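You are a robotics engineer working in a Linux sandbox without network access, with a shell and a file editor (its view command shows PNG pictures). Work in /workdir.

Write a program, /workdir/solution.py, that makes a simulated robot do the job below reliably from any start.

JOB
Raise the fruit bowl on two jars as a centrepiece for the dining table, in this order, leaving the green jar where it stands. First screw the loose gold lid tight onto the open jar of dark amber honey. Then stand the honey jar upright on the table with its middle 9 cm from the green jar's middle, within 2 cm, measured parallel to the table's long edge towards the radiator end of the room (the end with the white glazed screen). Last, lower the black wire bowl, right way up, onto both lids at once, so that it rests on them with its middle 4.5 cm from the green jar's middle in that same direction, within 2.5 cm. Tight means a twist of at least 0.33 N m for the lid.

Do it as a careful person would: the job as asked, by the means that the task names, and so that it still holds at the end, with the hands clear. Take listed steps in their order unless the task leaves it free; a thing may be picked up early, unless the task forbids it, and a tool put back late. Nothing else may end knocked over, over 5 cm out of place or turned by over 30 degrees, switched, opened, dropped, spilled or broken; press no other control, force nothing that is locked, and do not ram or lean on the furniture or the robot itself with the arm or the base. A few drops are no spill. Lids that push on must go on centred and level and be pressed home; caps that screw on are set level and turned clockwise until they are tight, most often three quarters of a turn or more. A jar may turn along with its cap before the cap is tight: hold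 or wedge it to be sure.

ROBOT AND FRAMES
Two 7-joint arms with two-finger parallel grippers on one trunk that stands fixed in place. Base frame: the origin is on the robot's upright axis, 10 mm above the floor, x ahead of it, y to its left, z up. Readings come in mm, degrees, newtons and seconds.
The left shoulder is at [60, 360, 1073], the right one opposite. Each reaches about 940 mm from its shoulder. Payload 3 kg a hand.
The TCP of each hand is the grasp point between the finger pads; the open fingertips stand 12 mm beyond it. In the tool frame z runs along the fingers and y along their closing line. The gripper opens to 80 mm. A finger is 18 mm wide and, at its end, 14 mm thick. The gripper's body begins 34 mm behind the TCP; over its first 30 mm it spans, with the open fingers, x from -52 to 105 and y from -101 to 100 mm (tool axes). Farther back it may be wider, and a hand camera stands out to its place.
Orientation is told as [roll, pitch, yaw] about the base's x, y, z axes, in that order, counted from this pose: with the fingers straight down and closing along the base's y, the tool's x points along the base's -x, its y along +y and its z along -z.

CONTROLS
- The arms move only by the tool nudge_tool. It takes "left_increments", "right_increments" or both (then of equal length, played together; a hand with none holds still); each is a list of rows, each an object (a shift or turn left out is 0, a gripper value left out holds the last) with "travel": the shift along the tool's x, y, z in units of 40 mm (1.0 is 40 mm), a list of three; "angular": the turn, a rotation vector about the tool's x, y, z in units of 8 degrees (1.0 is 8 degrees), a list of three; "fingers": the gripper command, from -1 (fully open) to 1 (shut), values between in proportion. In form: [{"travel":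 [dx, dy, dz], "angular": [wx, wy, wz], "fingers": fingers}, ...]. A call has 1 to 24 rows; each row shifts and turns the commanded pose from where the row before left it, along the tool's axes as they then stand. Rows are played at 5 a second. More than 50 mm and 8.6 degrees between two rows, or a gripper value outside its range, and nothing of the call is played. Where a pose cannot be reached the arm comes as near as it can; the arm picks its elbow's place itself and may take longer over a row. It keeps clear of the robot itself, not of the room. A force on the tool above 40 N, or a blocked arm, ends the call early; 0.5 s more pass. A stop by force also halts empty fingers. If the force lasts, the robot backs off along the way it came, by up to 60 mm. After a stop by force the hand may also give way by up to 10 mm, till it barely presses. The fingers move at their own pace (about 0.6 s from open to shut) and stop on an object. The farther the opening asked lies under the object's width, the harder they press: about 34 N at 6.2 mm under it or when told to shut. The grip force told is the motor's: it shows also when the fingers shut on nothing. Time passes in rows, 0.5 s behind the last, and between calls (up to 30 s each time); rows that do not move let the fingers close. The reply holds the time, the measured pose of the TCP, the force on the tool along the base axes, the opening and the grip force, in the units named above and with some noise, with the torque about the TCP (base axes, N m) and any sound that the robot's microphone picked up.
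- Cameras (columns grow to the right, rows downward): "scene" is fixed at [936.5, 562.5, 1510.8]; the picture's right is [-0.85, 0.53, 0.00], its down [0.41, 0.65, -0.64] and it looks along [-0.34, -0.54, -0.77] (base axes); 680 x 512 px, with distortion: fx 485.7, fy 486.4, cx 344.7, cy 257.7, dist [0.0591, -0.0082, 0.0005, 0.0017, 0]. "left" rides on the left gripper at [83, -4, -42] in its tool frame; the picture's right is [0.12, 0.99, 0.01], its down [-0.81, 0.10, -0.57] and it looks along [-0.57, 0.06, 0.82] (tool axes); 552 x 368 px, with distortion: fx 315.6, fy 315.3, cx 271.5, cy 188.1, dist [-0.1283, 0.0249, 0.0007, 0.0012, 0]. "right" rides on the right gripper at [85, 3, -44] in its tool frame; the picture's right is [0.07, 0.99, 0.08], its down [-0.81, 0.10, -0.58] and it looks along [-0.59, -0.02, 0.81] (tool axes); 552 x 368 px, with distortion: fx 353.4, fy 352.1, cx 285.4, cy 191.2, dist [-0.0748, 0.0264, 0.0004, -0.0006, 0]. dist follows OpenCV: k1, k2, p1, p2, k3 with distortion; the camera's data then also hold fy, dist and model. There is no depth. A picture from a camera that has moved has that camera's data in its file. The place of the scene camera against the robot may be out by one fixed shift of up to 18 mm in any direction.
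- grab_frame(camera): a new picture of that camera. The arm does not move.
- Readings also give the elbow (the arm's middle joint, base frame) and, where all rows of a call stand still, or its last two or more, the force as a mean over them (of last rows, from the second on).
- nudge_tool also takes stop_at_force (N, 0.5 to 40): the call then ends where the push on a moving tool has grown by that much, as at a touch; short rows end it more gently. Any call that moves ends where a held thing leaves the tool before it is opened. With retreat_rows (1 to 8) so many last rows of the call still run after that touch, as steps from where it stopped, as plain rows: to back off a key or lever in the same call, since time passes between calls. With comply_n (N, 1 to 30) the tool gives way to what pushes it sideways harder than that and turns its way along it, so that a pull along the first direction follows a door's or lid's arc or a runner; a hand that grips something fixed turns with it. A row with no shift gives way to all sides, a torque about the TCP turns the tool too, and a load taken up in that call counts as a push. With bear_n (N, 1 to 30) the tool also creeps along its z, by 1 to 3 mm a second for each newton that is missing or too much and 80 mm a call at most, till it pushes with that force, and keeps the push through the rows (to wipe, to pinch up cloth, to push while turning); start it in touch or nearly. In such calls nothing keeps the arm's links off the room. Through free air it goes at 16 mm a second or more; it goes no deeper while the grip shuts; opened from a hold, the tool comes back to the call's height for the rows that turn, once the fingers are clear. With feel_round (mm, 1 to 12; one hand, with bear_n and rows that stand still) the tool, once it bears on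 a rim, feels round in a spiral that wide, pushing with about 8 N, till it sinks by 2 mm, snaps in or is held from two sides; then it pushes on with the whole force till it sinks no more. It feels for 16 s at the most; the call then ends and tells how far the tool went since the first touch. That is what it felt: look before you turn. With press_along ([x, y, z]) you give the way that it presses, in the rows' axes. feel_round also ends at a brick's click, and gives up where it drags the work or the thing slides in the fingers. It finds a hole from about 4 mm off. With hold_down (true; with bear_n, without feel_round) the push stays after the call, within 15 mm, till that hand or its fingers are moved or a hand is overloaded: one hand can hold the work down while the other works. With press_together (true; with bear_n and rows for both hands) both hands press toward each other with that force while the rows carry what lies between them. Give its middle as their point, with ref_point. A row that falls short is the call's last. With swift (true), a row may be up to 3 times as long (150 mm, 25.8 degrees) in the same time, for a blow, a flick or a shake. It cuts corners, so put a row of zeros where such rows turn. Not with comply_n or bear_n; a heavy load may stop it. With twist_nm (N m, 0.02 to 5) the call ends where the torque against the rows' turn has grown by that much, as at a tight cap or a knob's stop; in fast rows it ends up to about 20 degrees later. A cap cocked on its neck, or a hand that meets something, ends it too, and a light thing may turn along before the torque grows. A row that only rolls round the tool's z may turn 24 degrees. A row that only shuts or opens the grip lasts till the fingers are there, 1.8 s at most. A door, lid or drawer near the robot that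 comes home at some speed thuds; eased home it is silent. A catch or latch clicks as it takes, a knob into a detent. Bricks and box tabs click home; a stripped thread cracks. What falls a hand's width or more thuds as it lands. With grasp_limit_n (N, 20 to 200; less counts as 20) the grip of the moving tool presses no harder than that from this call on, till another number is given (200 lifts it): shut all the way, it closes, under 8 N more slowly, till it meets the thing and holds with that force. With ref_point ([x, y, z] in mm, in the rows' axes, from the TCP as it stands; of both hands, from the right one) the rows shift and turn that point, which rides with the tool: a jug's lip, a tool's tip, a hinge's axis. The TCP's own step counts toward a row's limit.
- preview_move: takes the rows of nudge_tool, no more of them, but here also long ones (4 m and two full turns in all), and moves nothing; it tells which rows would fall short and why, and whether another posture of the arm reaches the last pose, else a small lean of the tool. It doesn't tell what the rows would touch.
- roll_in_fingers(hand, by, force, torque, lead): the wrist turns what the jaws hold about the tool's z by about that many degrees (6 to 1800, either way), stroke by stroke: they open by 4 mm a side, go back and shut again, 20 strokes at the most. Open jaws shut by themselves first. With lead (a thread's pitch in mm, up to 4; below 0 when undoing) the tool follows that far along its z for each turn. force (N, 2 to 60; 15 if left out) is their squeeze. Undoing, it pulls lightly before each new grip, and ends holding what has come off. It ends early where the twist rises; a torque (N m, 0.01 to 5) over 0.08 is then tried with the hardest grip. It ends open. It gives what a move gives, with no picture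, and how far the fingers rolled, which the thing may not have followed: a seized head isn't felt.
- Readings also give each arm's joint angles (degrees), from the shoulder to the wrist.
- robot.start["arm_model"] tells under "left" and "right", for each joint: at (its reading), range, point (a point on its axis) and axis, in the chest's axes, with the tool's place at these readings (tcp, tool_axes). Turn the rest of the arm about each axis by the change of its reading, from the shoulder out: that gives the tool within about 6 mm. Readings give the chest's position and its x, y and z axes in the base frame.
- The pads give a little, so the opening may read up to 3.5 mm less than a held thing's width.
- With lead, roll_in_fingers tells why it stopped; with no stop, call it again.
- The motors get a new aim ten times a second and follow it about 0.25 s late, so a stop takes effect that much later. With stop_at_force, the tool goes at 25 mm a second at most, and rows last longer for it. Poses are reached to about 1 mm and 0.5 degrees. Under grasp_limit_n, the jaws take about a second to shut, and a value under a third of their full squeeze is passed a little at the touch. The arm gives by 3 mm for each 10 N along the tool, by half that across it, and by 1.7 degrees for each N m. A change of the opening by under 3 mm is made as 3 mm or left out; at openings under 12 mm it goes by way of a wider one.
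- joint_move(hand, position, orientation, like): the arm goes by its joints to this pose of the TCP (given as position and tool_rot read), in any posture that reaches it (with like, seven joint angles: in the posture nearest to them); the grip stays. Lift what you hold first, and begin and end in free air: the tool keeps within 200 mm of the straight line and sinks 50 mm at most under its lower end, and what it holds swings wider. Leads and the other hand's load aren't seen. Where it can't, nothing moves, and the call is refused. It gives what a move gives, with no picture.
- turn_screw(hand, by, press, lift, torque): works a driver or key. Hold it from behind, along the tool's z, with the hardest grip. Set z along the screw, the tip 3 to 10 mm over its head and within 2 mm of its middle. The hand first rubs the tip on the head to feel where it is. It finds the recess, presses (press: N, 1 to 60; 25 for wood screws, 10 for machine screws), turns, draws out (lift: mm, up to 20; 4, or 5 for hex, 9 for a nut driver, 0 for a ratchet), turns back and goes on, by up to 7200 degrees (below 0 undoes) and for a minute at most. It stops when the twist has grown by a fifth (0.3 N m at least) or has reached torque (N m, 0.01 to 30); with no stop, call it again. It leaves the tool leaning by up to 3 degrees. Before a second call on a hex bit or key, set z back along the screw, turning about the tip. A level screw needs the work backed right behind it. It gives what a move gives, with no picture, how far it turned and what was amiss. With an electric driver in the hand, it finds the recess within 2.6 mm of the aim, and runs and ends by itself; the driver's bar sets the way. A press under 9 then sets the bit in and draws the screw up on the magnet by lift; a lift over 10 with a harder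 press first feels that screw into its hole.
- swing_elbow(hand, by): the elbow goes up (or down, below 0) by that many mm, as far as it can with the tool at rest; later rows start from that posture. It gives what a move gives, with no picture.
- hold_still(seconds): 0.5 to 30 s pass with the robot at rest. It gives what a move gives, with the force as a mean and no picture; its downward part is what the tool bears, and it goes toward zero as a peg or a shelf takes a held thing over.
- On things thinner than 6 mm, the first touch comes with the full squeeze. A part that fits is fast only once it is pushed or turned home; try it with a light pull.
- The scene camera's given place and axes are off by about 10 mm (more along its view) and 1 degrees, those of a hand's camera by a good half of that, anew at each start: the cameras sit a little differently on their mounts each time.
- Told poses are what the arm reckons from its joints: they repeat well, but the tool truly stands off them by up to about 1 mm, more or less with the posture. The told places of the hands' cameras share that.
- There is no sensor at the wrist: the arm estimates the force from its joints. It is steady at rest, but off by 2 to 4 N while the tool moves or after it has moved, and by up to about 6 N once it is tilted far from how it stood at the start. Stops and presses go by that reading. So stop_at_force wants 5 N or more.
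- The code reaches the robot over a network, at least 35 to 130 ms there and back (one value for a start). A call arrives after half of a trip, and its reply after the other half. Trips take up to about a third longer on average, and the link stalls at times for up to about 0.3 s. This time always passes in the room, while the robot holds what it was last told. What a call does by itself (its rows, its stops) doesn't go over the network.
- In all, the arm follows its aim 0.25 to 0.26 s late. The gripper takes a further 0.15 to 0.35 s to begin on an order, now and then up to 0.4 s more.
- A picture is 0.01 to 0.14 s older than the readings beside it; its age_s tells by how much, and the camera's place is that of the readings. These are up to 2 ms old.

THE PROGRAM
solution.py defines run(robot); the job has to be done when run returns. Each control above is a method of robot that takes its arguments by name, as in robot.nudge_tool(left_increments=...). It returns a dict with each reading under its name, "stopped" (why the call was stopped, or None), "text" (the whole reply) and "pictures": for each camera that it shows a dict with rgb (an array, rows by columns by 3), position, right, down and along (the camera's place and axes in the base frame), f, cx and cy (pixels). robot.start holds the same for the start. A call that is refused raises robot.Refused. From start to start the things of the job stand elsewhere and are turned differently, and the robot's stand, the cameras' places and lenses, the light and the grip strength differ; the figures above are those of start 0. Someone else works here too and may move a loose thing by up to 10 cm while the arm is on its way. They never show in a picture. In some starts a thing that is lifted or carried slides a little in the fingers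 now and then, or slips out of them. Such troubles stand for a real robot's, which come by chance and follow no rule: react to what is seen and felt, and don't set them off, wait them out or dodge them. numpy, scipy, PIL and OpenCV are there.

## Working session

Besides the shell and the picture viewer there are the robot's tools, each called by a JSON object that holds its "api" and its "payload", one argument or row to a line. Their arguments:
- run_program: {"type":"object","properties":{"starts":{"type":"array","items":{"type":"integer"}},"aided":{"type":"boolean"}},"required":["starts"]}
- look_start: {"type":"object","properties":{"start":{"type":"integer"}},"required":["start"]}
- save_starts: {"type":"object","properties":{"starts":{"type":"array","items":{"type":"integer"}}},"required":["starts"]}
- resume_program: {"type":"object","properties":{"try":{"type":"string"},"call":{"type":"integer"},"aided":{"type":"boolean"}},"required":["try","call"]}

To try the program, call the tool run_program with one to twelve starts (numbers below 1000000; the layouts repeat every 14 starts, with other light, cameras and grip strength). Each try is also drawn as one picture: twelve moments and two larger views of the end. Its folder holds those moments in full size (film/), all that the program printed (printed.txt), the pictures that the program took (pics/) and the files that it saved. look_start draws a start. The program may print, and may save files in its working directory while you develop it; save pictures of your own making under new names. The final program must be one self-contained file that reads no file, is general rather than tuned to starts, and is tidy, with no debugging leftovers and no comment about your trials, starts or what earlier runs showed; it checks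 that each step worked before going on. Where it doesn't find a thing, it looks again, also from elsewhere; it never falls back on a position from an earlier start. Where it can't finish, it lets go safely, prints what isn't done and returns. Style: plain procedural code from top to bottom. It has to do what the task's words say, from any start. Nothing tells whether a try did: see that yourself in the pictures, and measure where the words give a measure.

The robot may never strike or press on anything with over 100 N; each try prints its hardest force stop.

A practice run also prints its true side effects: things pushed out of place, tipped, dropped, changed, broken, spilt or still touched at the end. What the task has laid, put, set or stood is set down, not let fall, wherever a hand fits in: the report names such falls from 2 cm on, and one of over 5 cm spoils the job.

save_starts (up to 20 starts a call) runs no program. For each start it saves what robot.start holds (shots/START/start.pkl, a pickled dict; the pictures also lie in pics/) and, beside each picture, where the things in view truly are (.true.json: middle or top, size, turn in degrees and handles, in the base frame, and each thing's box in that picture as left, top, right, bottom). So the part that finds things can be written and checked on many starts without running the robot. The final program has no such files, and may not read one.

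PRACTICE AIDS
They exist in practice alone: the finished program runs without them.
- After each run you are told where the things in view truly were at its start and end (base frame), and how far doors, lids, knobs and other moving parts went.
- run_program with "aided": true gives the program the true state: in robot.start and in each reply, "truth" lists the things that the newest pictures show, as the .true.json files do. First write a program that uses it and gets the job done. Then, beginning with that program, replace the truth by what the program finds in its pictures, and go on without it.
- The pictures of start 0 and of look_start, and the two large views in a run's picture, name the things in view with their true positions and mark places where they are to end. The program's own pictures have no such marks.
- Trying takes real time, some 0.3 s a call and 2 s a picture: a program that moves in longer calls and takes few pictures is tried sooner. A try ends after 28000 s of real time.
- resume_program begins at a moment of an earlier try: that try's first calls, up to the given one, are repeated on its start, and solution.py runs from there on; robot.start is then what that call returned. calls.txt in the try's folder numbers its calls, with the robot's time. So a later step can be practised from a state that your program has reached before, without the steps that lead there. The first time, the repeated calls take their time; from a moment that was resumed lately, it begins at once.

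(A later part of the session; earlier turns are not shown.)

```bash
cd /workdir && cat dev/p3_vision.py
```

```text
# ---------------------------------------------------------------- cameras

def mounted(shot, fix):
    """A shot with its camera's place and axes put right by fix: a shift and a turn in the camera's axes."""
    axes = np.column_stack([shot["right"], shot["down"], shot["along"]])
    return dict(shot, at=shot["position"] + axes @ fix[:3], axes=axes @ turn_by(fix[3:6]))


def project(view, points):
    """The pixels of points, and which of them lie in the picture and are not behind a finger."""
    local = (points - view["at"]) @ view["axes"]
    depth = np.maximum(local[..., 2], 1e-3)
    x, y = np.clip(local[..., 0] / depth, -1.4, 1.4), np.clip(local[..., 1] / depth, -1.1, 1.1)
    k1, k2, p1, p2, k3 = view.get("dist", np.zeros(5))
    r2 = x * x + y * y
    gain = 1 + r2 * (k1 + r2 * (k2 + r2 * k3))
    u = view["cx"] + view["f"] * (x * gain + 2 * p1 * x * y + p2 * (r2 + 2 * x * x))
    v = view["cy"] + view.get("fy", view["f"]) * (y * gain + p1 * (r2 + 2 * y * y) + 2 * p2 * x * y)
    rows, columns = view["free"].shape
    seen = view["free"][np.clip(v, 0, rows - 1).astype(int), np.clip(u, 0, columns - 1).astype(int)] > 0
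    return np.stack([u, v], -1), seen & (local[..., 2] > 5)


def sample(image, pixels):
    return cv2.remap(image, pixels.astype(np.float32), None, cv2.INTER_LINEAR, borderMode=cv2.BORDER_REPLICATE)


def blank_out(view, points):
    """Mark the outline of these points as not to be used."""
    outline = cv2.convexHull(project(view, points.reshape(-1, 3))[0].astype(np.int32))
    cv2.fillConvexPoly(view["free"], outline, 0)


def make_view(shot, fix, position, axes, opening):
    view = mounted(shot, fix)
    view["free"] = np.pad(np.ones(np.array(shot["rgb"].shape[:2]) - 6, np.uint8), 3)
    for side in (-1, 1):
        finger = box_points((-11, 11), (opening / 2 - 2, opening / 2 + 22), (-15, FINGERTIP + 2)) * [1, side, 1]
        blank_out(view, position + finger @ axes.T)
    return view


def note_mount(job, hand, view):
    """Keep the place of a hand's camera and the way it looks, in the tool's axes."""
    position, axes = pose(job, hand)
    job["mount"][hand] = (view["at"] - position) @ axes, view["axes"][:, 2] @ axes


def look(job, hand):
    """A picture from a hand that has come to rest."""
    settle(job)
    shot = job["robot"].grab_frame(camera=hand)["pictures"][hand]
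    view = make_view(shot, job["fix"][hand], *pose(job, hand), opening(job, hand))
    note_mount(job, hand, view)
    return view


def look_at(job, hand, point, distance, yaw, pitch):
    """Aim a hand's camera at a point from that distance, or as nearly so as the arm reaches."""
    lens, along = job["mount"][hand]
    stance = (yaw, pitch, 0)
    travel(job, hand, point - tool_axes(stance) @ (lens + distance * along), stance)
    return look(job, hand)


def match_patch(patch, area):
    """How far from the middle of area the patch lies, and how sure that is by direction; or None."""
    score = cv2.matchTemplate(area, patch, cv2.TM_CCOEFF_NORMED)
    a, b = np.unravel_index(score.argmax(), score.shape)
    if score[a, b] < 0.85 or min(a, b) == 0 or max(a, b) == len(score) - 1:
        return None
    s = score[a - 1:a + 2, b - 1:b + 2].astype(float)
    cross = (s[0, 2] + s[2, 0] - s[2, 2] - s[0, 0]) / 4
    bend = np.array([[2 * s[1, 1] - s[2, 1] - s[0, 1], cross], [cross, 2 * s[1, 1] - s[1, 2] - s[1, 0]]])
    if np.linalg.eigvalsh(bend)[0] < 0.004:
        return None
    peak = [a, b] + np.linalg.solve(bend, [(s[2, 1] - s[0, 1]) / 2, (s[1, 2] - s[1, 0]) / 2])
    return peak - len(score) // 2, np.linalg.cholesky(bend / np.trace(bend)).T


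def match_table(views, middle, height, reach):
    """Marks on the table that two views share: mark number, both views' numbers, both rays, weight."""
    grid = level_grid([middle[0], middle[1], height], 250, 300, 1.0)
    half, span = 14, 14 + reach
    maps = []
    for view in views:
        pixels, seen = project(view, grid)
        grey = np.sqrt(sample(view["rgb"].astype(np.float32).mean(2), pixels))
        seen &= np.linalg.norm(grid - view["at"], axis=-1) < 2.2 * (view["at"][2] - height)
        usable = cv2.erode(seen.astype(np.uint8), np.ones((2 * half + 3, 2 * half + 3), np.uint8))
        detail = cv2.GaussianBlur(grey, (0, 0), 1.2) - cv2.GaussianBlur(grey, (0, 0), 5)
        maps.append((detail, np.pad(usable[span:-span, span:-span], span)))
    pairs, mark = [], 0
    for i, (first, usable) in enumerate(maps):
        corners = cv2.goodFeaturesToTrack(first, 120, 0.004, 12, mask=usable, blockSize=11)
        for c, r in [] if corners is None else corners[:, 0].astype(int):
            mark += 1
            for j, (second, shown) in enumerate(maps):
                if j == i or not shown[r, c]:
                    continue
                match = match_patch(first[r - half:r + half + 1, c - half:c + half + 1],
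                                    second[r - span:r + span + 1, c - span:c + span + 1])
                if match:
                    ray = (grid[r, c] - views[i]["at"]) @ views[i]["axes"]
                    other_ray = (grid[r, c] + [*match[0], 0] - views[j]["at"]) @ views[j]["axes"]
                    pairs.append((mark, (i, j), (ray, other_ray), match[1]))
    if len(pairs) < 60:
        raise RuntimeError("the cameras see too little of the table")
    return [np.array(column) for column in zip(*pairs)]


def table_misfit(guess, shots, matches, trust, flatness):
    """How badly the rays to each mark miss each other, if each mark may stand a little off the level."""
    mark, numbers, rays, weight = matches
    views = [mounted(shot, guess) for shot in shots]
    at = np.array([view["at"] for view in views])[numbers]
    way = np.einsum("nkij,nkj->nki", np.array([view["axes"] for view in views])[numbers], rays)
    way = way[..., :2] / way[..., 2:]
    hit = at[..., :2] + way * (guess[6] - at[..., 2:])
    gap = np.einsum("nij,nj->ni", weight, hit[:, 0] - hit[:, 1])
    slope = np.einsum("nij,nj->ni", weight, way[:, 0] - way[:, 1])
    stiffness = np.bincount(mark, trust * (slope * slope).sum(1)) + flatness
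    rise = -np.bincount(mark, trust * (gap * slope).sum(1)) / stiffness
    return np.r_[(gap + slope * rise[mark, None]).ravel(), rise * flatness ** 0.5, guess[:3] / 20, guess[3:6] / 2]


def solve_mount(shots, middle, height):
    """The fix of a camera's mount that makes its shots agree, and the level of the marks in them."""
    guess = np.r_[np.zeros(6), height]
    for reach in (24, 8, 5):
        matches = match_table([mounted(shot, guess) for shot in shots], middle, guess[6], reach)
        trust = np.ones(len(matches[0]))
        for scale, flatness in ((reach / 5, 1.0), (reach / 10, 0.2), (reach / 16, 0.03), (reach / 20, 0.03)):
            data = (shots, matches, trust, flatness)
            guess = least_squares(table_misfit, guess, args=data, loss="cauchy", f_scale=scale, max_nfev=25).x
            error = np.linalg.norm(table_misfit(guess, *data)[:2 * len(trust)].reshape(-1, 2), axis=1)
            trust = 1 / (1 + (error / scale / 2) ** 2)
    if np.median(error) > 0.7:
        raise RuntimeError("a hand's pictures do not agree with each other")
    return guess[:6], guess[6]


# ---------------------------------------------------------------- finding things in pictures

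def tints(rgb):
    """Green against red, blue against green, and brightness, as logarithms."""
    red, green, blue = np.moveaxis(np.log(rgb.astype(np.float32) + 8), -1, 0)
    return np.stack([green - red, blue - green, np.maximum(red, green)], -1)


def colour_map(view, colour, wood):
    """From 0 to 1, how well each pixel has the colour, judged against that of the table's wood."""
    greener, bluer, brighter = np.moveaxis(tints(cv2.blur(view["rgb"], (3, 3))) - wood, -1, 0)
    tests = {"gold": ((-bluer - 0.1) / 0.2, (greener + 0.3) / 0.15, (0.45 - greener) / 0.15),
             "amber": ((-greener - 0.35) / 0.3, (-brighter - 0.15) / 0.3),
             "green": ((greener - 0.4) / 0.15, (0.6 - bluer) / 0.2),
             "white": ((bluer - 0.15) / 0.2, (greener - 0.05) / 0.1, (brighter + 0.7) / 0.3),
             "black": ((-brighter - 0.9) / 0.4, (greener + 0.4) / 0.2, (bluer + 0.1) / 0.2)}[colour]
    return np.clip(np.min(tests, axis=0), 0, 1).astype(np.float32)


def edge_map(view, blur):
    """Each pixel's edge direction as cosine and sine of twice its angle, faded where the edge is weak."""
    smooth = cv2.GaussianBlur(np.sqrt(view["rgb"].astype(np.float32) + 4), (0, 0), 0.9)
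    dy, dx = np.gradient(smooth, axis=(0, 1))
    strength = (dx * dx + dy * dy).sum(-1, keepdims=True) + 0.15
    return cv2.GaussianBlur(np.stack([(dx * dx - dy * dy).sum(-1), 2 * (dx * dy).sum(-1)], -1) / strength, (0, 0), blur)


def outline_score(view, edges, name, tops):
    """From -1 to 1, how well edges run along the thing's rims, as far as they are in view."""
    along, seen, wanted = 0.0, 0, 0
    for radius, depth in RIMS[name]:
        points = tops + ring(radius, 72) - depth * UP
        pixels, in_view = project(view, points)
        facing = (((view["at"] - points) * ring(1, 72)).sum(-1) > 0) | (depth < 5) | (name == "bowl")
        way = np.roll(pixels, -1, 1) - np.roll(pixels, 1, 1)
        angle = 2 * np.arctan2(way[..., 1], way[..., 0])
        edge = sample(edges, pixels)
        along -= ((edge[..., 0] * np.cos(angle) + edge[..., 1] * np.sin(angle)) * in_view * facing).sum(1)
        seen += (in_view & facing).sum(1)
        wanted += facing.sum(1)
    # The bowl is told by its spokes, which cross a ring where the others' rims run along it.
    return along / np.maximum(seen, 0.55 * wanted) * (-1 if name == "bowl" else 1)


def thing_scores(view, name, tops, wood, blur):
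    """From 0 to 1, how well the thing's rims and colour show with the middle of its top at each of these points."""
    edges, colours = edge_map(view, blur), colour_map(view, COLOUR[name], wood)
    depth = {"open jar": 30.0, "bowl": HEIGHT["bowl"]}.get(name, 0.0)
    disc = np.vstack([ring(9, 5), ring(17, 8), ring(23, 11)]) - depth * UP
    scores = []
    for part in np.array_split(tops[:, None], len(tops) // 8000 + 1):
        pixels, seen = project(view, part + disc)
        colour = (sample(colours, pixels) * seen).sum(1) / np.maximum(seen.sum(1), len(disc) / 2)
        outline, likely = np.zeros(len(part)), colour > 0.15
        if likely.any():
            outline[likely] = outline_score(view, edges, name, part[likely])
        scores.append(np.maximum(outline, 0) * np.minimum(colour / 0.7, 1))
    return np.concatenate(scores)


def spot(job, hand, view, name, near, span):
    """Where the thing stands within span of a point by this view, and how well it shows there (0 to 1)."""
    best = np.array([near[0], near[1], job["table"] + job["height"][name] - 1])
    pixel = np.linalg.norm(best - view["at"]) / view["f"]
    for reach, step, blur in ((span, 2.0, max(1.0, 1.5 / pixel)), (2.5, 0.25, max(0.8, 0.7 / pixel))):
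        tops = level_grid(best, min(reach, 260), reach, step).reshape(-1, 3)
        inward = (tops[:, :2] - job["edge"]) @ job["inward"]
        score = thing_scores(view, name, tops, job["wood"][hand], blur) * (inward > 0) * (inward < 400)
        best = tops[score.argmax()]
    return best[:2], score.max()


def centre_of_mouth(view, top):
    """The middle of the open jar's mouth seen from above, about which its glass rings are roundest."""
    image = cv2.GaussianBlur(np.sqrt(view["rgb"].astype(np.float32)), (0, 0), 0.7)
    rings = ring(np.arange(20, 30, 0.4), 72)
    for reach, step in ((4.9, 0.7), (0.6, 0.15)):
        tops = level_grid(top, reach, reach, step).reshape(-1, 3)
        steps = np.array([np.diff(sample(image, project(view, point + rings)[0]), axis=0) for point in tops])
        top = tops[(np.tanh(steps / 0.3).mean(2) ** 2).mean((1, 2)).argmax()]
    return top[:2]


def bowl_hoops(bowl, count):
    """Points on the bowl's hoops; bowl is the middle of its foot, its lean about x and y, and its scale."""
    hoops = np.array([ring(radius, count) + height * UP for radius, height, _ in BOWL_HOOPS])
    return bowl[:3] + bowl[5] * hoops @ turn_by([bowl[3], bowl[4], 0]).T


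def wires_near(view, hoops, reach):
    """For each hoop point, the dark wire within reach that runs its way: pixel, normal and whether found."""
    grey = cv2.GaussianBlur(np.log(view["rgb"].max(2).astype(np.float32) + 20), (0, 0), 0.6)
    wires, normals, found = [], [], []
    for hoop, (_, _, thickness) in zip(hoops, BOWL_HOOPS):
        pixels, seen = project(view, hoop)
        way = np.roll(pixels, -1, 0) - np.roll(pixels, 1, 0)
        normal = way[:, ::-1] * [1, -1] / (np.linalg.norm(way, axis=1, keepdims=True) + 1e-9)
        scale = view["f"] / np.maximum((hoop - view["at"]) @ view["axes"][:, 2], 20)
        offsets = np.linspace(-reach, reach, 61)
        across = pixels[:, None] + offsets[:, None] * (scale[:, None] * normal)[:, None]
        beside = (np.maximum(0.8 * thickness * scale, 2.0)[:, None] * normal)[:, None]
        one, middle, other = (cv2.blur(sample(grey, across + side * beside), (1, 7)) for side in (-1, 0, 1))
        darker = np.minimum(one, other) - middle
        best = (darker * (1 - 0.4 * (offsets / reach) ** 2)).argmax(1)
        each = np.arange(len(hoop))
        wires.append(across[each, best])
        normals.append(normal / scale[:, None])
        found.append(seen & (darker[each, best] > 0.1))
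    return np.array(wires), np.array(normals), np.array(found)


def bowl_misfit(bowl, view, wires, normals, found):
    """How far, in mm, the wires that were found lie off the hoops."""
    return ((project(view, bowl_hoops(bowl, 360))[0] - wires) * normals).sum(-1)[found]


def fit_bowl(view, guess, slack):
    """The bowl's pose by its wires, within slack of the guess, and the share of its hoops that lies on wire."""
    bowl = guess
    for reach in (22, 15, 10, 6, 3, 2):
        sighting = wires_near(view, bowl_hoops(bowl, 360), reach)
        bowl = least_squares(lambda trial: np.r_[bowl_misfit(trial, view, *sighting), (trial - guess) / slack],
                             bowl, bounds=(guess - slack, guess + slack), x_scale=slack, loss="cauchy",
                             f_scale=reach / 6, max_nfev=25).x
    in_view = project(view, bowl_hoops(bowl, 360))[1].sum()
    return bowl, (abs(bowl_misfit(bowl, view, *sighting)) < 1.2).sum() / max(in_view, 450)


def measure_bowl(view, guesses, slack):
    """The bowl's pose near one of the guesses, or None; a fit that does not take is begun again from aside."""
    best, share = None, 0.6
    for aside in [np.zeros(3), *ring(22, 6), -22 * UP, 22 * UP, -45 * UP, *ring(45, 10)]:
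        for guess in guesses:
            bowl, found = fit_bowl(view, guess + [*(aside * (slack[:3] > 10)), 0, 0, 0], slack)
            if found > 0.8:
                return bowl
            if found > share:
                best, share = bowl, found
    return best


def find_table_edge(views, height):
    """A point on the table's near long edge and the direction from it into the table."""
    angles = np.radians(np.arange(-25, 25, 0.2))
    offsets, lengths = np.arange(330.0, 720.0, 2.0), np.arange(-500.0, 600.0, 20.0)
    warmth = [cv2.GaussianBlur(-tints(view["rgb"])[..., :2].sum(-1), (0, 0), 1.0) for view in views]
    scores = np.zeros((len(angles), len(offsets) - 4))
    for k, angle in enumerate(angles):
        x, y = np.broadcast_arrays(offsets[:, None] - lengths * np.sin(angle), lengths * np.cos(angle))
        for view, warm in zip(views, warmth):
            pixels, seen = project(view, np.stack([x, y, np.full(x.shape, height)], -1))
            values = sample(warm, pixels)
            scores[k] += (np.clip(values[4:] - values[:-4], -1.5, 1.5) * (seen[4:] & seen[:-4])).sum(1)
    k, n = np.unravel_index(scores.argmax(), scores.shape)
    if scores[k, n] < 15:
        raise RuntimeError("the table's edge is not to be seen")
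    return np.array([offsets[n + 2], 0.0]), heading(np.degrees(angles[k]))[:2]
```

```bash
cd /workdir && cat dev/p4_steps.py
```

```text
# ---------------------------------------------------------------- looking round

def overview(job, hand, y, x=690.0):
    return look_at(job, hand, np.array([x, y, job["table"]]), 460, 0, 10)


def calibrate(job, hand, y):
    """Find how a hand's camera truly sits from several views of the runner's edge; gives that edge's level."""
    middle = np.array([job["edge"][0] + 250, y, job["table"]])
    views = []
    for yaw, pitch, distance in ((0, 10, 430), (55, 0, 300), (0, -12, 340), (-65, 0, 290), (-110, 25, 270),
                                 (-175, 35, 330)):
        views.append(look_at(job, hand, middle, distance, yaw * SIDE[hand], pitch))
        if "bowl" in job["place"]:
            foot = above(job, job["place"]["bowl"], 0)
            blank_out(views[-1], foot + np.array([ring(110, 24), ring(150, 24) + HEIGHT["bowl"] * UP]))
    job["fix"][hand], level = solve_mount(views, middle, job["table"] + RUNNER_EDGE)
    return level


def survey(job):
    """Find the table, set both hand cameras right and note where everything stands."""
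    shots = []
    park(job, "left")
    for hand, y in (("left", 380), ("right", -60), ("right", -330)):
        shots.append((hand, overview(job, hand, y)))
    job["edge"], job["inward"] = find_table_edge([view for _, view in shots], job["table"])
    for hand, view in shots:
        pixels, seen = project(view, level_grid([job["edge"][0] + 150, view["at"][1], job["table"]], 70, 330, 5))
        job["wood"][hand] = np.median(tints(sample(view["rgb"], pixels))[seen], axis=0)
    note_places(job, shots, ["bowl"])

    job["table"] = calibrate(job, "right", -300) - RUNNER_EDGE
    park(job, "right")
    bowl_y = job["place"].get("bowl", (0, 0))[1]
    calibrate(job, "left", bowl_y - 250 if bowl_y > 350 else bowl_y + 250)
    park(job, "left")

    shots = [(hand, mounted(view, job["fix"][hand])) for hand, view in shots]
    job["edge"], job["inward"] = find_table_edge([view for _, view in shots], job["table"])
    note_places(job, shots, ["lid", "open jar", "green jar", "ramekin", "bowl"])
    for name in ("green jar", "open jar", "lid"):
        if name not in job["place"]:
            search(job, "right", name)


def note_places(job, shots, names):
    for name in names:
        sightings = [spot(job, hand, view, name, [job["edge"][0] + 200, view["at"][1]], 380) for hand, view in shots]
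        place, score = max(sightings, key=lambda sighting: sighting[1])
        if score > LEAST_SCORE[name]:
            job["place"][name] = place


def search(job, hand, name):
    """Look for a thing all along the table, from high up."""
    for x, y in ((700, 200), (700, 0), (700, 450), (800, 300), (800, 80), (600, 300), (600, 0)):
        view = overview(job, hand, y * SIDE[hand], x)
        place, score = spot(job, hand, view, name, [job["edge"][0] + 200, view["at"][1]], 380)
        if score > LEAST_SCORE[name]:
            job["place"][name] = place
            return
    raise RuntimeError(f"the {name} is nowhere to be seen")


def look_around(job, names):
    """Bring the places of the things round the jars up to date."""
    note_places(job, [("right", overview(job, "right", -130))], names)


def look_down_on(job, name):
    """Measure a thing's place with the right hand's camera over it."""
    for yaw in (150, 100, 190, 150):
        place = job["place"][name]
        view = look_at(job, "right", above(job, place, 255), 0, yaw, 30)
        found, score = spot(job, "right", view, name, place, 130)
        if score < LEAST_SCORE[name]:
            search(job, "right", name)
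            continue
        job["place"][name] = found
        if np.linalg.norm(found - place) < 15:
            if name == "open jar":
                job["place"][name] = centre_of_mouth(view, above(job, found, job["height"][name] - 3))
            return job["place"][name]
    raise RuntimeError(f"the {name} does not show clearly from above")


def still_there(job, hand, name):
    """Whether a hand's camera, as it stands, sees the thing where it was last measured."""
    place, score = spot(job, hand, look(job, hand), name, job["place"][name], 110)
    if score < LEAST_SCORE[name]:
        return False
    if np.linalg.norm(place - job["place"][name]) > 6:
        job["place"][name] = place
        return False
    return True


# ---------------------------------------------------------------- moving the lid or the jar about

def choose_grip(job, name, places, leans):
    """The right hand's best stance for holding a thing by the lid at each of these places, or None."""
    options = []
    for lean in leans:
        for yaw in range(-80, 215, 5):
            stance = (yaw, lean, 0)
            points = [grip_point(job, name, place, lean) for place in places]
            if all(within_reach("right", point + rise * UP, stance) for point in points for rise in (0, 60)):
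                hand = hand_points(stance, 80)
                room = min(room_for(job, point + hand, name) for point in points)
                if room > 3:
                    options.append((min(room, 25) - 0.4 * abs(lean) - 0.02 * abs(yaw - 150), stance))
    return max(options)[1] if options else None


def grip_point(job, name, place, lean):
    """Where the TCP goes to take the lid, with the fingertips just short of its lower edge."""
    tips = FINGERTIP * np.cos(np.radians(lean)) + 9 * abs(np.sin(np.radians(lean)))
    return above(job, place, tips + 1.2 if name == "lid" else job["height"][name] - 3)


def take(job, name, stance):
    """Close the right hand on the lid, loose or on the jar; gives the TCP's place."""
    point = grip_point(job, name, job["place"][name], stance[1])
    if opening(job, "right") < 78:
        set_fingers(job, "right", 80)
    travel(job, "right", point + 55 * UP, stance)
    if not still_there(job, "right", name):
        raise RuntimeError(f"the {name} is no longer where it was")
    move(job, "right", point + 20 * UP, stance, 12, within=1.0)
    move(job, "right", point, stance, 4, within=0.6, stop_at_force=12)
    if abs(set_fingers(job, "right", 0) - LID_IN_JAWS) > 5:
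        raise RuntimeError(f"the fingers have missed the {name}")
    return point


def set_down(job, hand, point):
    """Lower what a hand holds until it stands, let go and draw the hand away."""
    play(job, hand, rows_to(job, hand, point - 0.7 * UP, None, 2.5), stop_at_force=9)
    job["put back"].pop(hand, None)
    set_fingers(job, hand, 80)
    move(job, hand, pose(job, hand)[0] + 40 * UP, step=12, within=6)


def low_route(job, name, goal, stance):
    """The shortest way to a place, straight or with one bend, that keeps thing and hand off the others."""
    start = job["place"][name]
    hand = hand_points(stance, LID_IN_JAWS)[::2] + grip_point(job, name, (0, 0), stance[1]) + LOW_CARRY * UP
    load = np.vstack([hand, ring(RADIUS[name], 24) + job["table"] * UP])
    wanted = min([12] + [room_for(job, load + [*end, 0], name) - 1 for end in (start, goal)])
    bends = [(start + goal) / 2] + list(level_grid([*(start + goal) / 2, 0], 240, 240, 20).reshape(-1, 3)[:, :2])
    for bend in sorted(bends, key=lambda via: np.linalg.norm(via - start) + np.linalg.norm(via - goal)):
        way = np.vstack([np.linspace(bend, start, 15), np.linspace(bend, goal, 15)])
        if ((bend - job["edge"]) @ job["inward"] > 45 and within_reach("right", above(job, bend, 60), stance)
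                and all(room_for(job, load + [*place, 0], name) >= wanted for place in way)):
            return [bend, goal]
    raise RuntimeError(f"there is no free way for the {name}")


def shift(job, name, goal):
    """Carry the loose lid or the capped jar to another place, just clear of the table."""
    stance = choose_grip(job, name, [job["place"][name], goal], (0, -10, 10, -20, 20, 30))
    if stance is None:
        raise RuntimeError(f"the hand has no room to take the {name}")
    route = low_route(job, name, goal, stance)
    point = take(job, name, stance)
    job["put back"]["right"] = (None, point[2])
    move(job, "right", point + LOW_CARRY * UP, stance, 5)
    for place in route:
        move(job, "right", np.r_[place, point[2] + LOW_CARRY], stance, 14, within=1.5)
    set_down(job, "right", np.r_[goal, point[2]])
    job["place"][name] = goal


def table_spots(job, near, margin=70):
    """Places on the table's bare front part, at least margin from its edge, the nearest first."""
    spots = [job["edge"] + inward * job["inward"] + length * radiator_way(job)
             for inward in range(margin, 231, 20) for length in range(-480, 401, 20)]
    return sorted(spots, key=lambda place: np.linalg.norm(place - near))


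def radiator_way(job):
    """Along the table's long edge; to one who faces the table and the wall, the radiator end is on the right."""
    return np.array([job["inward"][1], -job["inward"][0]])


# ---------------------------------------------------------------- step 1: the lid

def feel_table(job):
    hands = {stance: hand_points(stance, 0) for stance in ((150, 0, 0), (90, 0, 0), (30, 0, 0))}
    for place in table_spots(job, job["place"]["lid"]):
        point = above(job, place, FINGERTIP)
        for stance, hand in hands.items():
            if within_reach("right", point, stance) and room_for(job, point + hand, None) > 20:
                job["table"] = feel_height(job, "right", place, job["table"], stance)
                return
    raise RuntimeError("there is no free spot to feel the table on")


def pick_up_lid(job):
    """Take the lid with upright fingers, after drawing it into the open if it lies hemmed in."""
    stance = choose_grip(job, "lid", [look_down_on(job, "lid")], (0,))
    if stance is None:
        roomy = [place for place in table_spots(job, job["place"]["lid"])
                 if room_for(job, above(job, place, 0), "lid") > 85 and within_reach("right", above(job, place, -20), (0, 0, 0))]
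        if not roomy:
            raise RuntimeError("there is no free spot for the lid")
        shift(job, "lid", roomy[0])
        stance = choose_grip(job, "lid", [look_down_on(job, "lid")], (0,))
    if stance is None:
        raise RuntimeError("the hand has no room to take the lid")
    point = take(job, "lid", stance)
    job["put back"]["right"] = ((point[:2], stance), point[2])
    return stance


def drop_onto_neck(job, stance, rim):
    """Find the jar's rim with the lid, then its neck; gives whether the lid has sunk onto the thread."""
    place = job["place"]["open jar"]
    aside = place + 8 * tool_axes(stance)[:2, 1]
    move(job, "right", np.r_[aside, rim + 10], stance, 10)
    rim = press(job, "right", rim - 10)
    move(job, "right", np.r_[aside, rim + 6], stance, 5, within=5)
    move(job, "right", np.r_[place, rim + 3], stance, 4, within=0.5)
    if press(job, "right", rim - 14) > rim - NECK_DROP:
        play(job, "right", [{}] * 10, bear_n=8, feel_round=6)
    return opening(job, "right") > LID_IN_JAWS - 5 and pose(job, "right")[0][2] < rim - NECK_DROP


def seat_lid(job):
    look_around(job, ["lid", "open jar", "green jar"])
    look_down_on(job, "open jar")
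    stance = pick_up_lid(job)
    rim = pose(job, "right")[0][2] + job["height"]["open jar"]
    for _ in range(3):
        travel(job, "right", np.r_[job["place"]["open jar"], rim + 55], stance, 25)
        if still_there(job, "right", "open jar") and drop_onto_neck(job, stance, rim):
            break
        look_down_on(job, "open jar")
    else:
        raise RuntimeError("the lid does not sink onto the jar's neck")
    del job["put back"]["right"], job["place"]["lid"], job["place"]["open jar"]
    job["place"]["honey jar"] = pose(job, "right")[0][:2]
    job["height"]["honey jar"] = pose(job, "right")[0][2] - job["table"] + 1
    ease_off(job, "right", 8)
    set_fingers(job, "right", 80)


def feel_lid_height(job):
    place = look_down_on(job, "honey jar")
    top = feel_height(job, "right", place, job["table"] + job["height"]["honey jar"], (150, 0, 0))
    job["height"]["honey jar"] = top - job["table"]
    return top


def run_lid_down(job):
    """Turn the lid down its thread, pressing so that the table keeps the jar from turning along."""
    job.setdefault("loose top", feel_lid_height(job))
    for _ in range(3):
        take(job, "honey jar", (bearing(job["place"]["honey jar"] - SHOULDER["right"][:2]) + 190, 0, 0))
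        stopped = play(job, "right", [{}] * 6 + [{"angular": [0, 0, 1]}] * 37, bear_n=14)
        ease_off(job, "right", 0 if stopped else 14)
        set_fingers(job, "right", 80)
        if job["loose top"] - feel_lid_height(job) > 1.5:
            return
    raise RuntimeError("the lid does not go down its thread")


def twist_plan(job, place):
    """Stances for the left hand on the jar's body and the right on its lid, leaning apart; None if cramped."""
    way = bearing(place - SHOULDER["left"][:2]) + 40
    hold = (way - 180, 87, 0)
    body, cap = above(job, place, HOLD_HEIGHT), above(job, place, job["height"]["honey jar"] - 4)
    if not within_reach("left", body, hold) or (place - job["edge"]) @ job["inward"] < 38:
        return None
    if any(room_for(job, body - back * heading(way) + hand_points(hold, 80), "honey jar") < 15 for back in (6, 60, 120)):
        return None
    for yaw in (way + 172, way + 195, way + 215):
        stances = [(yaw - turned, -35, 0) for turned in (0, TWIST_STROKE / 2, TWIST_STROKE)]
        if all(within_reach("right", cap, each) and room_for(job, cap + hand_points(each, 80), "honey jar") > 12
               for each in stances):
            return hold, stances[0]
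    return None


def turning_place(job):
    """Free air in front of the table, where the left hand changes between upright and level."""
    return above(job, (job["edge"][0] - 60, 100), 270)


def hold_jar(job, hold):
    """Close the left hand on the jar's body from the robot's side of the table."""
    fingers = tool_axes(hold)[:, 2] * [1, 1, 0]
    body = above(job, job["place"]["honey jar"], HOLD_HEIGHT)
    park(job, "right")
    travel(job, "left", turning_place(job), (hold[0], 0, 0))
    for back, rise, step in ((115, 150, 40), (75, 25, 20)):
        move(job, "left", body - back * fingers + rise * UP, hold, step)
        if not still_there(job, "left", "honey jar"):
            raise RuntimeError("the honey jar is no longer where it was")
    move(job, "left", body - 55 * fingers, hold, 15, within=1.0)
    move(job, "left", body - 6 * fingers, hold, 5, within=1.5, stop_at_force=12)
    if abs(set_fingers(job, "left", 0) - 2 * RADIUS["honey jar"]) > 7:
        raise RuntimeError("the left hand has missed the jar")


def release_jar(job):
    """Open the left hand, draw it back and stand it upright again."""
    set_fingers(job, "left", 80)
    park(job, "right")
    position, axes = pose(job, "left")
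    if position[2] < job["table"] + 150:
        back = position - 70 * axes[:, 2]
        move(job, "left", back, step=15)
        move(job, "left", above(job, back, 210))
    move(job, "left", turning_place(job), (wound_yaw(job, "left"), 0, 0))
    park(job, "left")


def twist_between_hands(job):
    """The torque about the upright that passes from the right hand to the left, by both wrists."""
    twists = []
    for _ in range(2):
        settle(job)
        twists.append((job["reading"]["right_wrist_torque"][2] - job["reading"]["left_wrist_torque"][2]) / 2)
    return np.mean(twists)


def twist_stroke(job, stance):
    """Turn the lid clockwise until it resists firmly or the stroke ends; gives the greatest twist."""
    cap = above(job, job["place"]["honey jar"], job["height"]["honey jar"] - 4)
    move(job, "right", cap, stance, 8, within=0.8)
    unloaded, greatest = twist_between_hands(job), 0.0
    if abs(set_fingers(job, "right", 0) - LID_IN_JAWS) > 5:
        raise RuntimeError("the fingers have missed the lid")
    turned = 0
    while turned < TWIST_STROKE and greatest < AIMED_TWIST:
        rows = [{"angular": (-UP @ tool_axes(stance) * 2 / 8).tolist()}] * (1 if turned < 4 or greatest > 0.15 else 3)
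        stopped = play(job, "right", rows)
        if stopped:
            raise RuntimeError(stopped)
        turned += 2 * len(rows)
        greatest = max(greatest, twist_between_hands(job) - unloaded)
    set_fingers(job, "right", 80)
    return greatest


def tighten_lid(job):
    look_around(job, ["green jar", "bowl"])
    place = look_down_on(job, "honey jar")
    plan = twist_plan(job, place)
    if plan is None:
        place = next((each for each in table_spots(job, place) if twist_plan(job, each)), None)
        if place is None:
            raise RuntimeError("there is no room for both hands at the jar")
        plan = twist_plan(job, place)
        shift(job, "honey jar", place)
        if np.linalg.norm(look_down_on(job, "honey jar") - place) > 8:
            raise RuntimeError("the honey jar is not where it was put")
    hold, stance = plan
    hold_jar(job, hold)
    over = above(job, job["place"]["honey jar"], 230)
    move(job, "right", over + 70 * UP, stance)
    move(job, "right", over - 45 * UP, stance, 20)
    if not still_there(job, "right", "honey jar"):
        raise RuntimeError("the honey jar has shifted in the left hand")
    move(job, "right", over - 105 * UP, stance, 20, within=1.0)
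    # A weak grip slips on the lid before the aimed twist, so two firm strokes running also count.
    twist = 0.0
    for _ in range(8):
        before, twist = twist, twist_stroke(job, stance)
        if twist >= AIMED_TWIST or min(before, twist) >= LEAST_TWIST:
            break
    move(job, "right", over, step=15)
    release_jar(job)
    if twist < LEAST_TWIST:
        raise RuntimeError("the lid does not come tight")
    print(f"The lid is tight: it took a twist of about {twist:.1f} N m.")


# ---------------------------------------------------------------- step 2: the honey jar

def stand_honey_jar(job):
    look_around(job, ["green jar", "honey jar", "bowl"])
    for _ in range(4):
        goal = look_down_on(job, "green jar") + JAR_SPACING * radiator_way(job)
        miss = np.linalg.norm(look_down_on(job, "honey jar") - goal)
        if miss < 7:
            print(f"The honey jar stands {miss:.0f} mm from its place.")
            return
        shift(job, "honey jar", goal)
    raise RuntimeError("the honey jar does not stay in its place")


# ---------------------------------------------------------------- step 3: the bowl

def find_bowl(job):
    """The bowl's pose by the left hand's camera over it; once handled, it may also lie on or against the jars."""
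    if "bowl" not in job["place"]:
        search(job, "left", "bowl")
    handled = "bowl scale" in job
    scale = job.get("bowl scale", 1.0)
    for yaw in (-120, -170, -80, -120):
        view = look_at(job, "left", above(job, job["place"]["bowl"], 60), 380, yaw, 25)
        guesses = []
        for level in (0, 100, 50) if handled else (0,):
            job["height"]["bowl"] = HEIGHT["bowl"] + level
            place, score = spot(job, "left", view, "bowl", job["place"]["bowl"], 170)
            if score > LEAST_SCORE["bowl"] / 2:
                guesses.append(np.r_[above(job, place, level), 0, 0, scale])
        bowl = measure_bowl(view, guesses, BOWL_FREE if handled else BOWL_STANDING)
        if bowl is not None:
            note_bowl(job, bowl)
            return bowl
        job["height"]["bowl"] = HEIGHT["bowl"]
        search(job, "left", "bowl")
    raise RuntimeError("the bowl does not show clearly from above")


def note_bowl(job, bowl):
    job["bowl scale"] = bowl[5]
    job["place"]["bowl"] = bowl[:2]
    job["height"]["bowl"] = bowl_hoops(bowl, 24)[..., 2].max() - job["table"]


def bowl_seat(job):
    """Where the middle of the bowl's foot belongs."""
    return above(job, job["place"]["green jar"] + BOWL_OFFSET * radiator_way(job), job["height"]["honey jar"])


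def stance_of(axes, near_yaw):
    stance = Rotation.from_matrix(axes @ FINGERS_DOWN).as_euler("ZYX", degrees=True)
    return stance + [360 * round((near_yaw - stance[0]) / 360), 0, 0]


def wall_grip(hand, bowl, side):
    """A hand's place and stance on the bowl's wall under the rim, on the side with that bearing."""
    lean = turn_by([*bowl[3:5], 0])
    point = bowl[:3] + lean @ (bowl[5] * (BOWL_WALL * heading(side) + HEIGHT["bowl"] * UP) - WALL_GRIP_DEPTH * UP)
    yaw = side - 270 if hand == "left" else side + 90
    return point, stance_of(lean @ tool_axes((yaw, 0, BOWL_WALL_LEAN)), yaw)


def free_side(job, hand, bowls, sides):
    """The first of these sides on which a hand has reach and room with the bowl in each pose, or None."""
    for side in sides:
        grips = [wall_grip(hand, bowl, side * SIDE[hand]) for bowl in bowls]
        if (all(stretch(hand, point, tool_axes(stance)) < REACH - 18 for point, stance in grips)
                and all(room_for(job, point + hand_points(stance, 50), "bowl") > 20 for point, stance in grips)):
            return side * SIDE[hand]
    return None


def two_sides(job, bowl):
    """For each hand the side on which it can take the bowl to its seat, as nearly opposite as may be; or None."""
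    bowls = [bowl, np.r_[bowl_seat(job), 0, 0, bowl[5]]]
    sides = {hand: free_side(job, hand, bowls, range(90, 146, 5)) for hand in SIDE}
    return sides if None not in sides.values() and sides["left"] - sides["right"] <= 245 else None


def take_wall(job, hand, bowl, side, leeway):
    """Grip the bowl's wall, if the bowl stands within leeway of that pose; gives the pose it was seen in."""
    point, stance = wall_grip(hand, bowl, side)
    back = -75 * tool_axes(stance)[:, 2]
    travel(job, hand, point + back, stance)
    set_fingers(job, hand, 50)
    seen = measure_bowl(look(job, hand), [bowl], BOWL_SHIFTED)
    if seen is None or np.linalg.norm(seen[:2] - bowl[:2]) > leeway:
        raise RuntimeError("the bowl is no longer where it was")
    seen[2:] = bowl[2:]
    point, stance = wall_grip(hand, seen, side)
    move(job, hand, point + 0.6 * back, stance, 15, within=1.5)
    move(job, hand, point, stance, 5, within=1.0, stop_at_force=12)
    if not 1.5 < set_fingers(job, hand, 0) < 12:
        raise RuntimeError("the fingers have missed the bowl's wall")
    return seen


def shift_bowl(job, bowl):
    """With the left hand, stand the bowl on the nearest part of the table where both hands can take it."""
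    on_table = bowl[2] < job["table"] + 8
    height = LOW_CARRY if on_table else job["height"]["honey jar"] + BOWL_CARRY
    for place in table_spots(job, bowl[:2], 130):
        there = np.r_[above(job, place, 0), 0, 0, bowl[5]]
        way = np.linspace(there[:3], bowl[:3], 12)[:9 if on_table else 1]
        if room_for(job, way, "bowl") > RADIUS["bowl"] + 25 and all(
                two_sides(job, there + [*aside, 0, 0, 0]) for aside in ring(25, 4)):
            side = free_side(job, "left", [bowl, there], (150, 130, 170, 110, 190, 90))
            if side is not None:
                break
    else:
        raise RuntimeError("there is no place where both hands can take the bowl")
    take_wall(job, "left", bowl, side, 8)
    point, stance = wall_grip("left", there, side)
    job["put back"]["left"] = ((point[:2], stance), point[2])
    move(job, "left", point + [*(bowl[:2] - place), height], stance, 8)
    move(job, "left", point + height * UP, stance, 16)
    set_down(job, "left", point)
    note_bowl(job, there)


def carry_together(job, grips, shift, step, **options):
    """Bring both hands, side by side, to their places of grips plus shift; gives why they stopped, or None."""
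    while True:
        ways = {hand: grips[hand] + shift - pose(job, hand)[0] for hand in SIDE}
        shared = (ways["left"] + ways["right"]) / 2
        length = np.linalg.norm(shared)
        later = shared * max(0, 1 - 10 * step / max(length, 1))
        count = int(min(length / step, 10)) + 1
        rows = {hand + "_increments": [{"travel": ((way - later) @ pose(job, hand)[1] / count / 40).tolist()}] * count
                for hand, way in ways.items()}
        job["reading"] = job["robot"].nudge_tool(**rows, **options)
        if job["reading"]["stopped"] or not later.any():
            return job["reading"]["stopped"]


def rest_bowl(job):
    park(job, "right")
    for _ in range(3):
        bowl = find_bowl(job)
        sides = two_sides(job, bowl) if bowl[2] < job["table"] + 8 else None
        if sides:
            break
        shift_bowl(job, bowl)
    else:
        raise RuntimeError("the bowl does not come within reach of both hands")
    seat = bowl_seat(job)
    bowl = take_wall(job, "left", bowl, sides["left"], 8)
    look_at(job, "right", seat, 350, 40, 0)
    if not (still_there(job, "right", "green jar") and still_there(job, "right", "honey jar")):
        raise RuntimeError("the jars are no longer where they were")
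    bowl = take_wall(job, "right", bowl, sides["right"], 30)
    grips = {hand: pose(job, hand)[0] for hand in SIDE}
    across = seat - bowl[:3]
    for shift, step in (((across[2] + BOWL_CARRY) * UP, 14), (across + BOWL_CARRY * UP, 18)):
        stopped = carry_together(job, grips, shift, step)
        if stopped:
            raise RuntimeError(stopped)
    carry_together(job, grips, across - 2 * UP, 3, stop_at_force=8)
    for hand in SIDE:
        set_fingers(job, hand, 40)
    for hand in SIDE:
        position, axes = pose(job, hand)
        move(job, hand, position - 75 * axes[:, 2], step=12)
    bowl = np.r_[seat, 0, 0, bowl[5]]
    note_bowl(job, bowl)
    park(job, "left")
    bowl = measure_bowl(look_at(job, "right", seat + 45 * UP, 390, 60, -8), [bowl], BOWL_FREE)
    park(job, "right")
    miss = np.linalg.norm(bowl[:2] - seat[:2])
    if miss > 14 or abs(bowl[2] - seat[2]) > 10 or np.hypot(*bowl[3:5]) > 3.5:
        raise RuntimeError("the bowl has not stayed in its place")
    print(f"The bowl rests on both lids, {miss:.0f} mm from its place.")


# ---------------------------------------------------------------- the whole job

def let_go(job):
    """Set down whatever is carried, open both hands and bring them clear of the table."""
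    settle(job)
    for hand in ("right", "left"):
        origin, height = job["put back"].pop(hand, (None, None))
        if height is not None and opening(job, hand) > 1.5:
            if origin is not None:
                travel(job, hand, np.r_[origin[0], max(pose(job, hand)[0][2], height + 20)], origin[1], 20)
            set_down(job, hand, np.r_[pose(job, hand)[0][:2], height])
        position, axes = pose(job, hand)
        if axes[2, 2] > -0.3:
            release_jar(job)
            continue
        set_fingers(job, hand, 80)
        move(job, hand, np.r_[position[:2], max(position[2], job["table"] + 230)], step=15, within=10)
    park(job, "left")


def attempt(job, step):
    """Do a step, beginning it afresh when something goes wrong; gives whether it got done."""
    for _ in range(6):
        try:
            step(job)
            return True
        except (RuntimeError, job["robot"].Refused) as trouble:
            print(f"{step.__name__}: {trouble}")
        try:
            let_go(job)
        except (RuntimeError, job["robot"].Refused) as trouble:
            print(f"letting go: {trouble}")
    return False


def run(robot):
    job = {"robot": robot, "reading": robot.start, "table": USUAL_TABLE_HEIGHT, "height": dict(HEIGHT),
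           "place": {}, "put back": {}, "wood": {}, "mount": {}, "fix": {hand: np.zeros(6) for hand in SIDE}}
    for hand in SIDE:
        note_mount(job, hand, mounted(robot.start["pictures"][hand], job["fix"][hand]))
    parts = (("screwing the lid tight", (survey, feel_table, seat_lid, run_lid_down, tighten_lid)),
             ("standing the honey jar by the green jar", (stand_honey_jar,)),
             ("resting the bowl on both lids", (rest_bowl,)))
    for number, (_, steps) in enumerate(parts):
        for step in steps:
            if not attempt(job, step):
                print("Not done: " + "; ".join(name for name, _ in parts[number:]) + ".")
                return
    print("The centrepiece stands.")
```

```bash
cd /workdir && cat dev/hooks.py dev/build.sh dev/resume.py dev/ed.py; ls; ls runs | tail -30
```

```text
# ==== development hooks ====
import pickle as _pk, time as _tm
np.set_printoptions(precision=1, suppress=True, linewidth=200)
_D={'T':{},'views':[],'log':[]}
_TN={'lid':'lid','open jar':'honey jar','honey jar':'honey jar','green jar':'jar of pesto','ramekin':'ramekin','bowl':'wire fruit bowl'}
def _log(*a):
    _D['log'].append(' '.join(str(x) for x in (f"[{_D.get('n',0)} {_D.get('t',0):.0f}s]",)+a))
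_print=print
def print(*a):
    _print(*a); _log('PRINT',*a)
def _tr(*names):
    return ' '.join(f"{n[:4]}{np.array(_D['T'][n]['centre']).astype(int)}t{_D['T'][n]['tilt']}y{_D['T'][n]['yaw']:.0f}" for n in names if n in _D['T'])
class _R:
    def __init__(s,r): s.r=r; s.start=_pk.loads(__import__('base64').b64decode(_START)) if '_START' in globals() else r.start; s.Refused=r.Refused
    def __getattr__(s,k):
        def f(**kw):
            r=getattr(s.r,k)(**kw); _D['n']=_D.get('n',0)+1; _D['t']=r.get('time',_D.get('t',0))
            for t in r.get('truth') or []:
                _D['T'][t['name']]=t
                if t['name'] in _TN.values():
                    o=_D.setdefault('O',{}).setdefault(t['name'],t)
                    if np.linalg.norm(np.subtract(o['centre'],t['centre']))>2.5 or abs(o['tilt']-t['tilt'])>2: _log('  mv',k,_tr(t['name'])); _D['O'][t['name']]=t
            ex=[l for l in r['text'].split('\n') if not l.startswith(('time:','left_','right_','chest','right joints allow','left joints allow','taken','stops so far'))]
            if ex: _log('  >>',k,ex)
            return r
        return f
def _wrap(name,after):
    g=globals(); f=g[name]
    def w(*a,**k):
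        r=f(*a,**k); after(r,*a,**k); return r
    w.__name__=name; g[name]=w
def _a_look(v,job,hand):
    v['id']=len(_D['views']); _D['views'].append((hand,v,dict(_D['T']),_D['n'],pose(job,hand),opening(job,hand))); _D['job']=job
def _a_spot(r,job,hand,view,name,near,span):
    t=_D['T'].get(_TN[name])
    if span<300 or r[1]>LEAST_SCORE[name]: _log('spot',hand,'v%d'%view['id'],name,r[0],'%.2f'%r[1],'err',(r[0]-t['centre'][:2]) if t else '')
_wrap('look',_a_look); _wrap('spot',_a_spot)
_wrap('centre_of_mouth',lambda r,v,t:_log('mouth',r,_tr('honey jar')))
_wrap('solve_mount',lambda r,*a:_log('mount',r[0],'level %.1f'%r[1],_D['T'].get('dining table',{}).get('top')))
_wrap('find_table_edge',lambda r,*a:_log('edge',r[0],'%.1f'%bearing(r[1]),_D['T'].get('dining table',{}).get('yaw')))
_wrap('press',lambda r,job,h,f:_log('press',pose(job,h)[0],'F',push_force(job,h)))
_wrap('take',lambda r,job,n,s:_log('take',n,r,s,opening(job,'right'),job['reading']['right_grasp_force']))
_wrap('drop_onto_neck',lambda r,job,*a:_log('neck',r,pose(job,'right')[0]))
_wrap('feel_lid_height',lambda r,job:_log('lidtop %.1f'%r,_tr('lid','honey jar')))
_wrap('twist_between_hands',lambda r,job:_D.setdefault('tw',[]).append(round(float(r),2)))
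_wrap('twist_stroke',lambda r,job,s:_log('stroke %.2f'%r,np.array(s),_D.pop('tw'),_tr('lid','honey jar')))
_wrap('fit_bowl',lambda r,v,*a:_D.setdefault('fb',[]).append(round(float(r[1]),2)))
_wrap('measure_bowl',lambda r,v,g,s:_log('bowl','v%d'%v['id'],r if r is None else (r[:5],'%.3f'%r[5]),'expz',[round(float(x[2]),1) for x in g],len(_D.get('fb',[])),max(_D.pop('fb',[0])),_tr('wire fruit bowl')))
_wrap('shift',lambda r,job,n,g:_log('shifted',n,g))
_wrap('stand_honey_jar',lambda r,job:_log('stood',_tr('lid','honey jar','jar of pesto')))
def _two(job):
    g=job['reading']; return ' '.join(f"{h[0]} {pose(job,h)[0]} w{g[h+'_gripper_width']} F{g[h+'_wrist_force']}" for h in SIDE)
_wrap('take_wall',lambda r,job,h,b,s,l:_log('wall',h,s,_two(job),_tr('wire fruit bowl')))
_wrap('carry_together',lambda r,job,*a,**k:_log('together',_two(job),_tr('wire fruit bowl')))
_attempt=attempt
def attempt(job,step):
    import copy,base64
    res=globals().get('_RESUME')
    if res and not _D.get('resumed'):
        name,n,snap=_pk.loads(base64.b64decode(res))
        if step.__name__!=name: return True
        job.update(snap); _D['resumed']=1; _D['n']=n; settle(job)
    _D.setdefault('snaps',{})[step.__name__]=(_D.get('n',0),copy.deepcopy({k:v for k,v in job.items() if k not in('robot','reading')}))
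    _log('STEP',step.__name__)
    return _attempt(job,step)
_run=run
def run(robot):
    try: _run(_R(robot))
    finally:
        open('log.txt','w').write('\n'.join(_D['log'])+'\n')
        _pk.dump(_D.get('snaps'),open('snaps.pkl','wb'))
        j={k:v for k,v in _D.get('job',{}).items() if k not in('robot','reading')}
        _pk.dump(([(h,{k:(cv2.imencode('.png',x)[1] if k=='free' else x) for k,x in v.items() if k!='rgb'},*r) for h,v,*r in _D['views']],j),open('data.pkl','wb'))
#!/bin/bash
cd /workdir; cat dev/p1_head.py dev/p2a_geom.py dev/p2b_arms.py dev/p3_vision.py dev/p4_steps.py > solution.py
[ "$1" = final ] || cat dev/hooks.py >> solution.py
python3 -m py_compile solution.py
import sys,pickle,base64,subprocess
subprocess.run(['/workdir/dev/build.sh'])
n,snap=pickle.load(open(sys.argv[1]+'/snaps.pkl','rb'))[sys.argv[2]]
st=pickle.load(open('/workdir/shots/0/start.pkl','rb'))
st['pictures']={k:{a:b for a,b in v.items() if a!='rgb'} for k,v in st['pictures'].items()}
open('/workdir/solution.py','a').write('\n_RESUME=%r\n_START=%r\n'%(base64.b64encode(pickle.dumps((sys.argv[2],n,snap))),base64.b64encode(pickle.dumps(st))))
print('resume at call',n)
class F:
    def __init__(s,n): s.p='/workdir/dev/'+n+'.py'; s.t=open(s.p).read()
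    def sub(s,a,b):
        assert a in s.t,a
        s.t=s.t.replace(a,b); return s.save()
    def between(s,a,b,new):
        i=s.t.index(a); j=s.t.index(b,i+1); s.t=s.t[:i]+new+s.t[j:]; return s.save()
    def save(s): open(s.p,'w').write(s.t); return s
H,G,A,V,S,K=[F(n) for n in('p1_head','p2a_geom','p2b_arms','p3_vision','p4_steps','hooks')]
__pycache__
dev
dev_v1
pics
runs
shots
solution.py
start0
tmp
015_start34
016_start34
017_start34
018_start34
019_start34
020_start0
020_start1
020_start2
020_start3
020_start4
020_start5
020_start7
021_start10
021_start11
021_start12
021_start13
021_start14
021_start15
021_start8
021_start9
022_start13
022_start15
022_start16
022_start17
022_start18
022_start19
022_start20
022_start9
023_start18
024_start18
```

```bash
cd /workdir && cat runs/024_start18/log.txt | cut -c1-330; ls runs/024_start18; cat tmp/b.py
```

```text
[323 423s] STEP rest_bowl
[327 434s] spot left v0 bowl [713.5 296.6] 0.59 err [ 3.5 -1.4]
[327 434s] bowl v0 (array([709.2, 298.6, 738.2,  -0. ,  -0.1]), '0.990') expz [738.2] 1 0.95 wire[710 298 774]t0y-83
[333 441s] bowl v1 (array([708.2, 298.8, 735.9,  -0.3,   0.3]), '0.990') expz [738.2] 1 0.84 wire[710 298 774]t0y-83
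[337 447s]   mv nudge_tool wire[723 304 774]t0y-76
[338 448s] wall left 90.0 l [707.9 425.  785.2] w7.1 F[-0.1, 1.4, 1.7] r [ 480.7 -520.4 1069.4] w80.1 F[-1.6, -1.4, 0.3] wire[724 304 774]t0y-76
[343 453s] spot right v3 green jar [724.2  26.8] 0.78 err [ 0.2 -0.2]
[345 454s] spot right v4 honey jar [719.7 -60.9] 0.59 err [-0.3  1.1]
[351 461s] bowl v5 (array([725.6, 302.8, 736.6,   0.2,  -0. ]), '0.990') expz [738.2] 1 0.91 wire[725 304 774]t0y-76
[355 468s] wall right -110.0 l [707.4 423.7 785.2] w7.0 F[-1.2, -2.6, 2.4] r [682.7 185.2 785.9] w9.4 F[-0.7, 4.4, -0.1] wire[724 303 774]t0y-76
[356 470s]   mv nudge_tool wire[722 303 902]t1y-75
[356 470s] together l [707.  423.7 913.1] w7.1 F[-1.2, -0.2, -2.2] r [682.5 185.  913. ] w9.0 F[-0.2, -1.0, -1.4] wire[722 303 902]t1y-75
[357 473s]   mv nudge_tool wire[723 124 904]t1y-75
[358 475s]   mv nudge_tool wire[722 -17 905]t1y-75
[358 475s] together l [705.8 103.6 913.7] w7.1 F[-0.8, 3.1, -4.1] r [ 682.1 -135.3  917.2] w8.7 F[0.1, -2.5, -3.2] wire[722 -17 905]t1y-75
[359 478s]   mv nudge_tool wire[722 -18 875]t1y-75
[360 478s] together l [706.3 102.8 885.3] w7.1 F[-2.4, 4.6, 3.0] r [ 681.4 -136.1  885.8] w8.7 F[1.9, -4.4, 0.8] wire[722 -18 875]t1y-75
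[361 480s]   mv nudge_tool wire[710 -11 875]t4y-69
[363 482s]   mv nudge_tool wire[712 -11 874]t0y-69
[371 497s] bowl v6 (array([712. , -11. , 839. ,   0.5,  -0.1]), '0.990') expz [838.0] 1 0.92 wire[712 -11 874]t0y-69
[372 501s] PRINT The bowl rests on both lids, 14 mm from its place.
[372 501s] PRINT The centrepiece stands.
calls.txt
data.pkl
film
film.png
log.txt
pics
printed.txt
snaps.pkl
solution.py
import re,glob,sys,numpy as np
for a in sys.argv[1:]:
  for run in sorted(glob.glob(a)):
    L=open(run+'/log.txt').read()
    seg=L[L.index('STEP seat_lid'):L.index('STEP tighten')] if 'STEP tighten' in L else ''
    if not seg: continue
    P=[[float(x) for x in m.split()] for m in re.findall(r'press \[([^\]]*)\]',L)]
    tz=P[0][2]-12
    print(run[5:],'true tz',re.search(r'level \S+ \[.*, (\S+)\]',L)[1],'felt %.1f'%tz,'presses',[round(p[2]-tz,1) for p in P[1:]],'tops',[(round(float(a)-tz,1),b) for a,b in re.findall(r'lidtop (\S+) lid\[[^\]]*\]t(\d+)',seg)],'F',re.findall(r'take lid.* (\S+)\n',seg))
```

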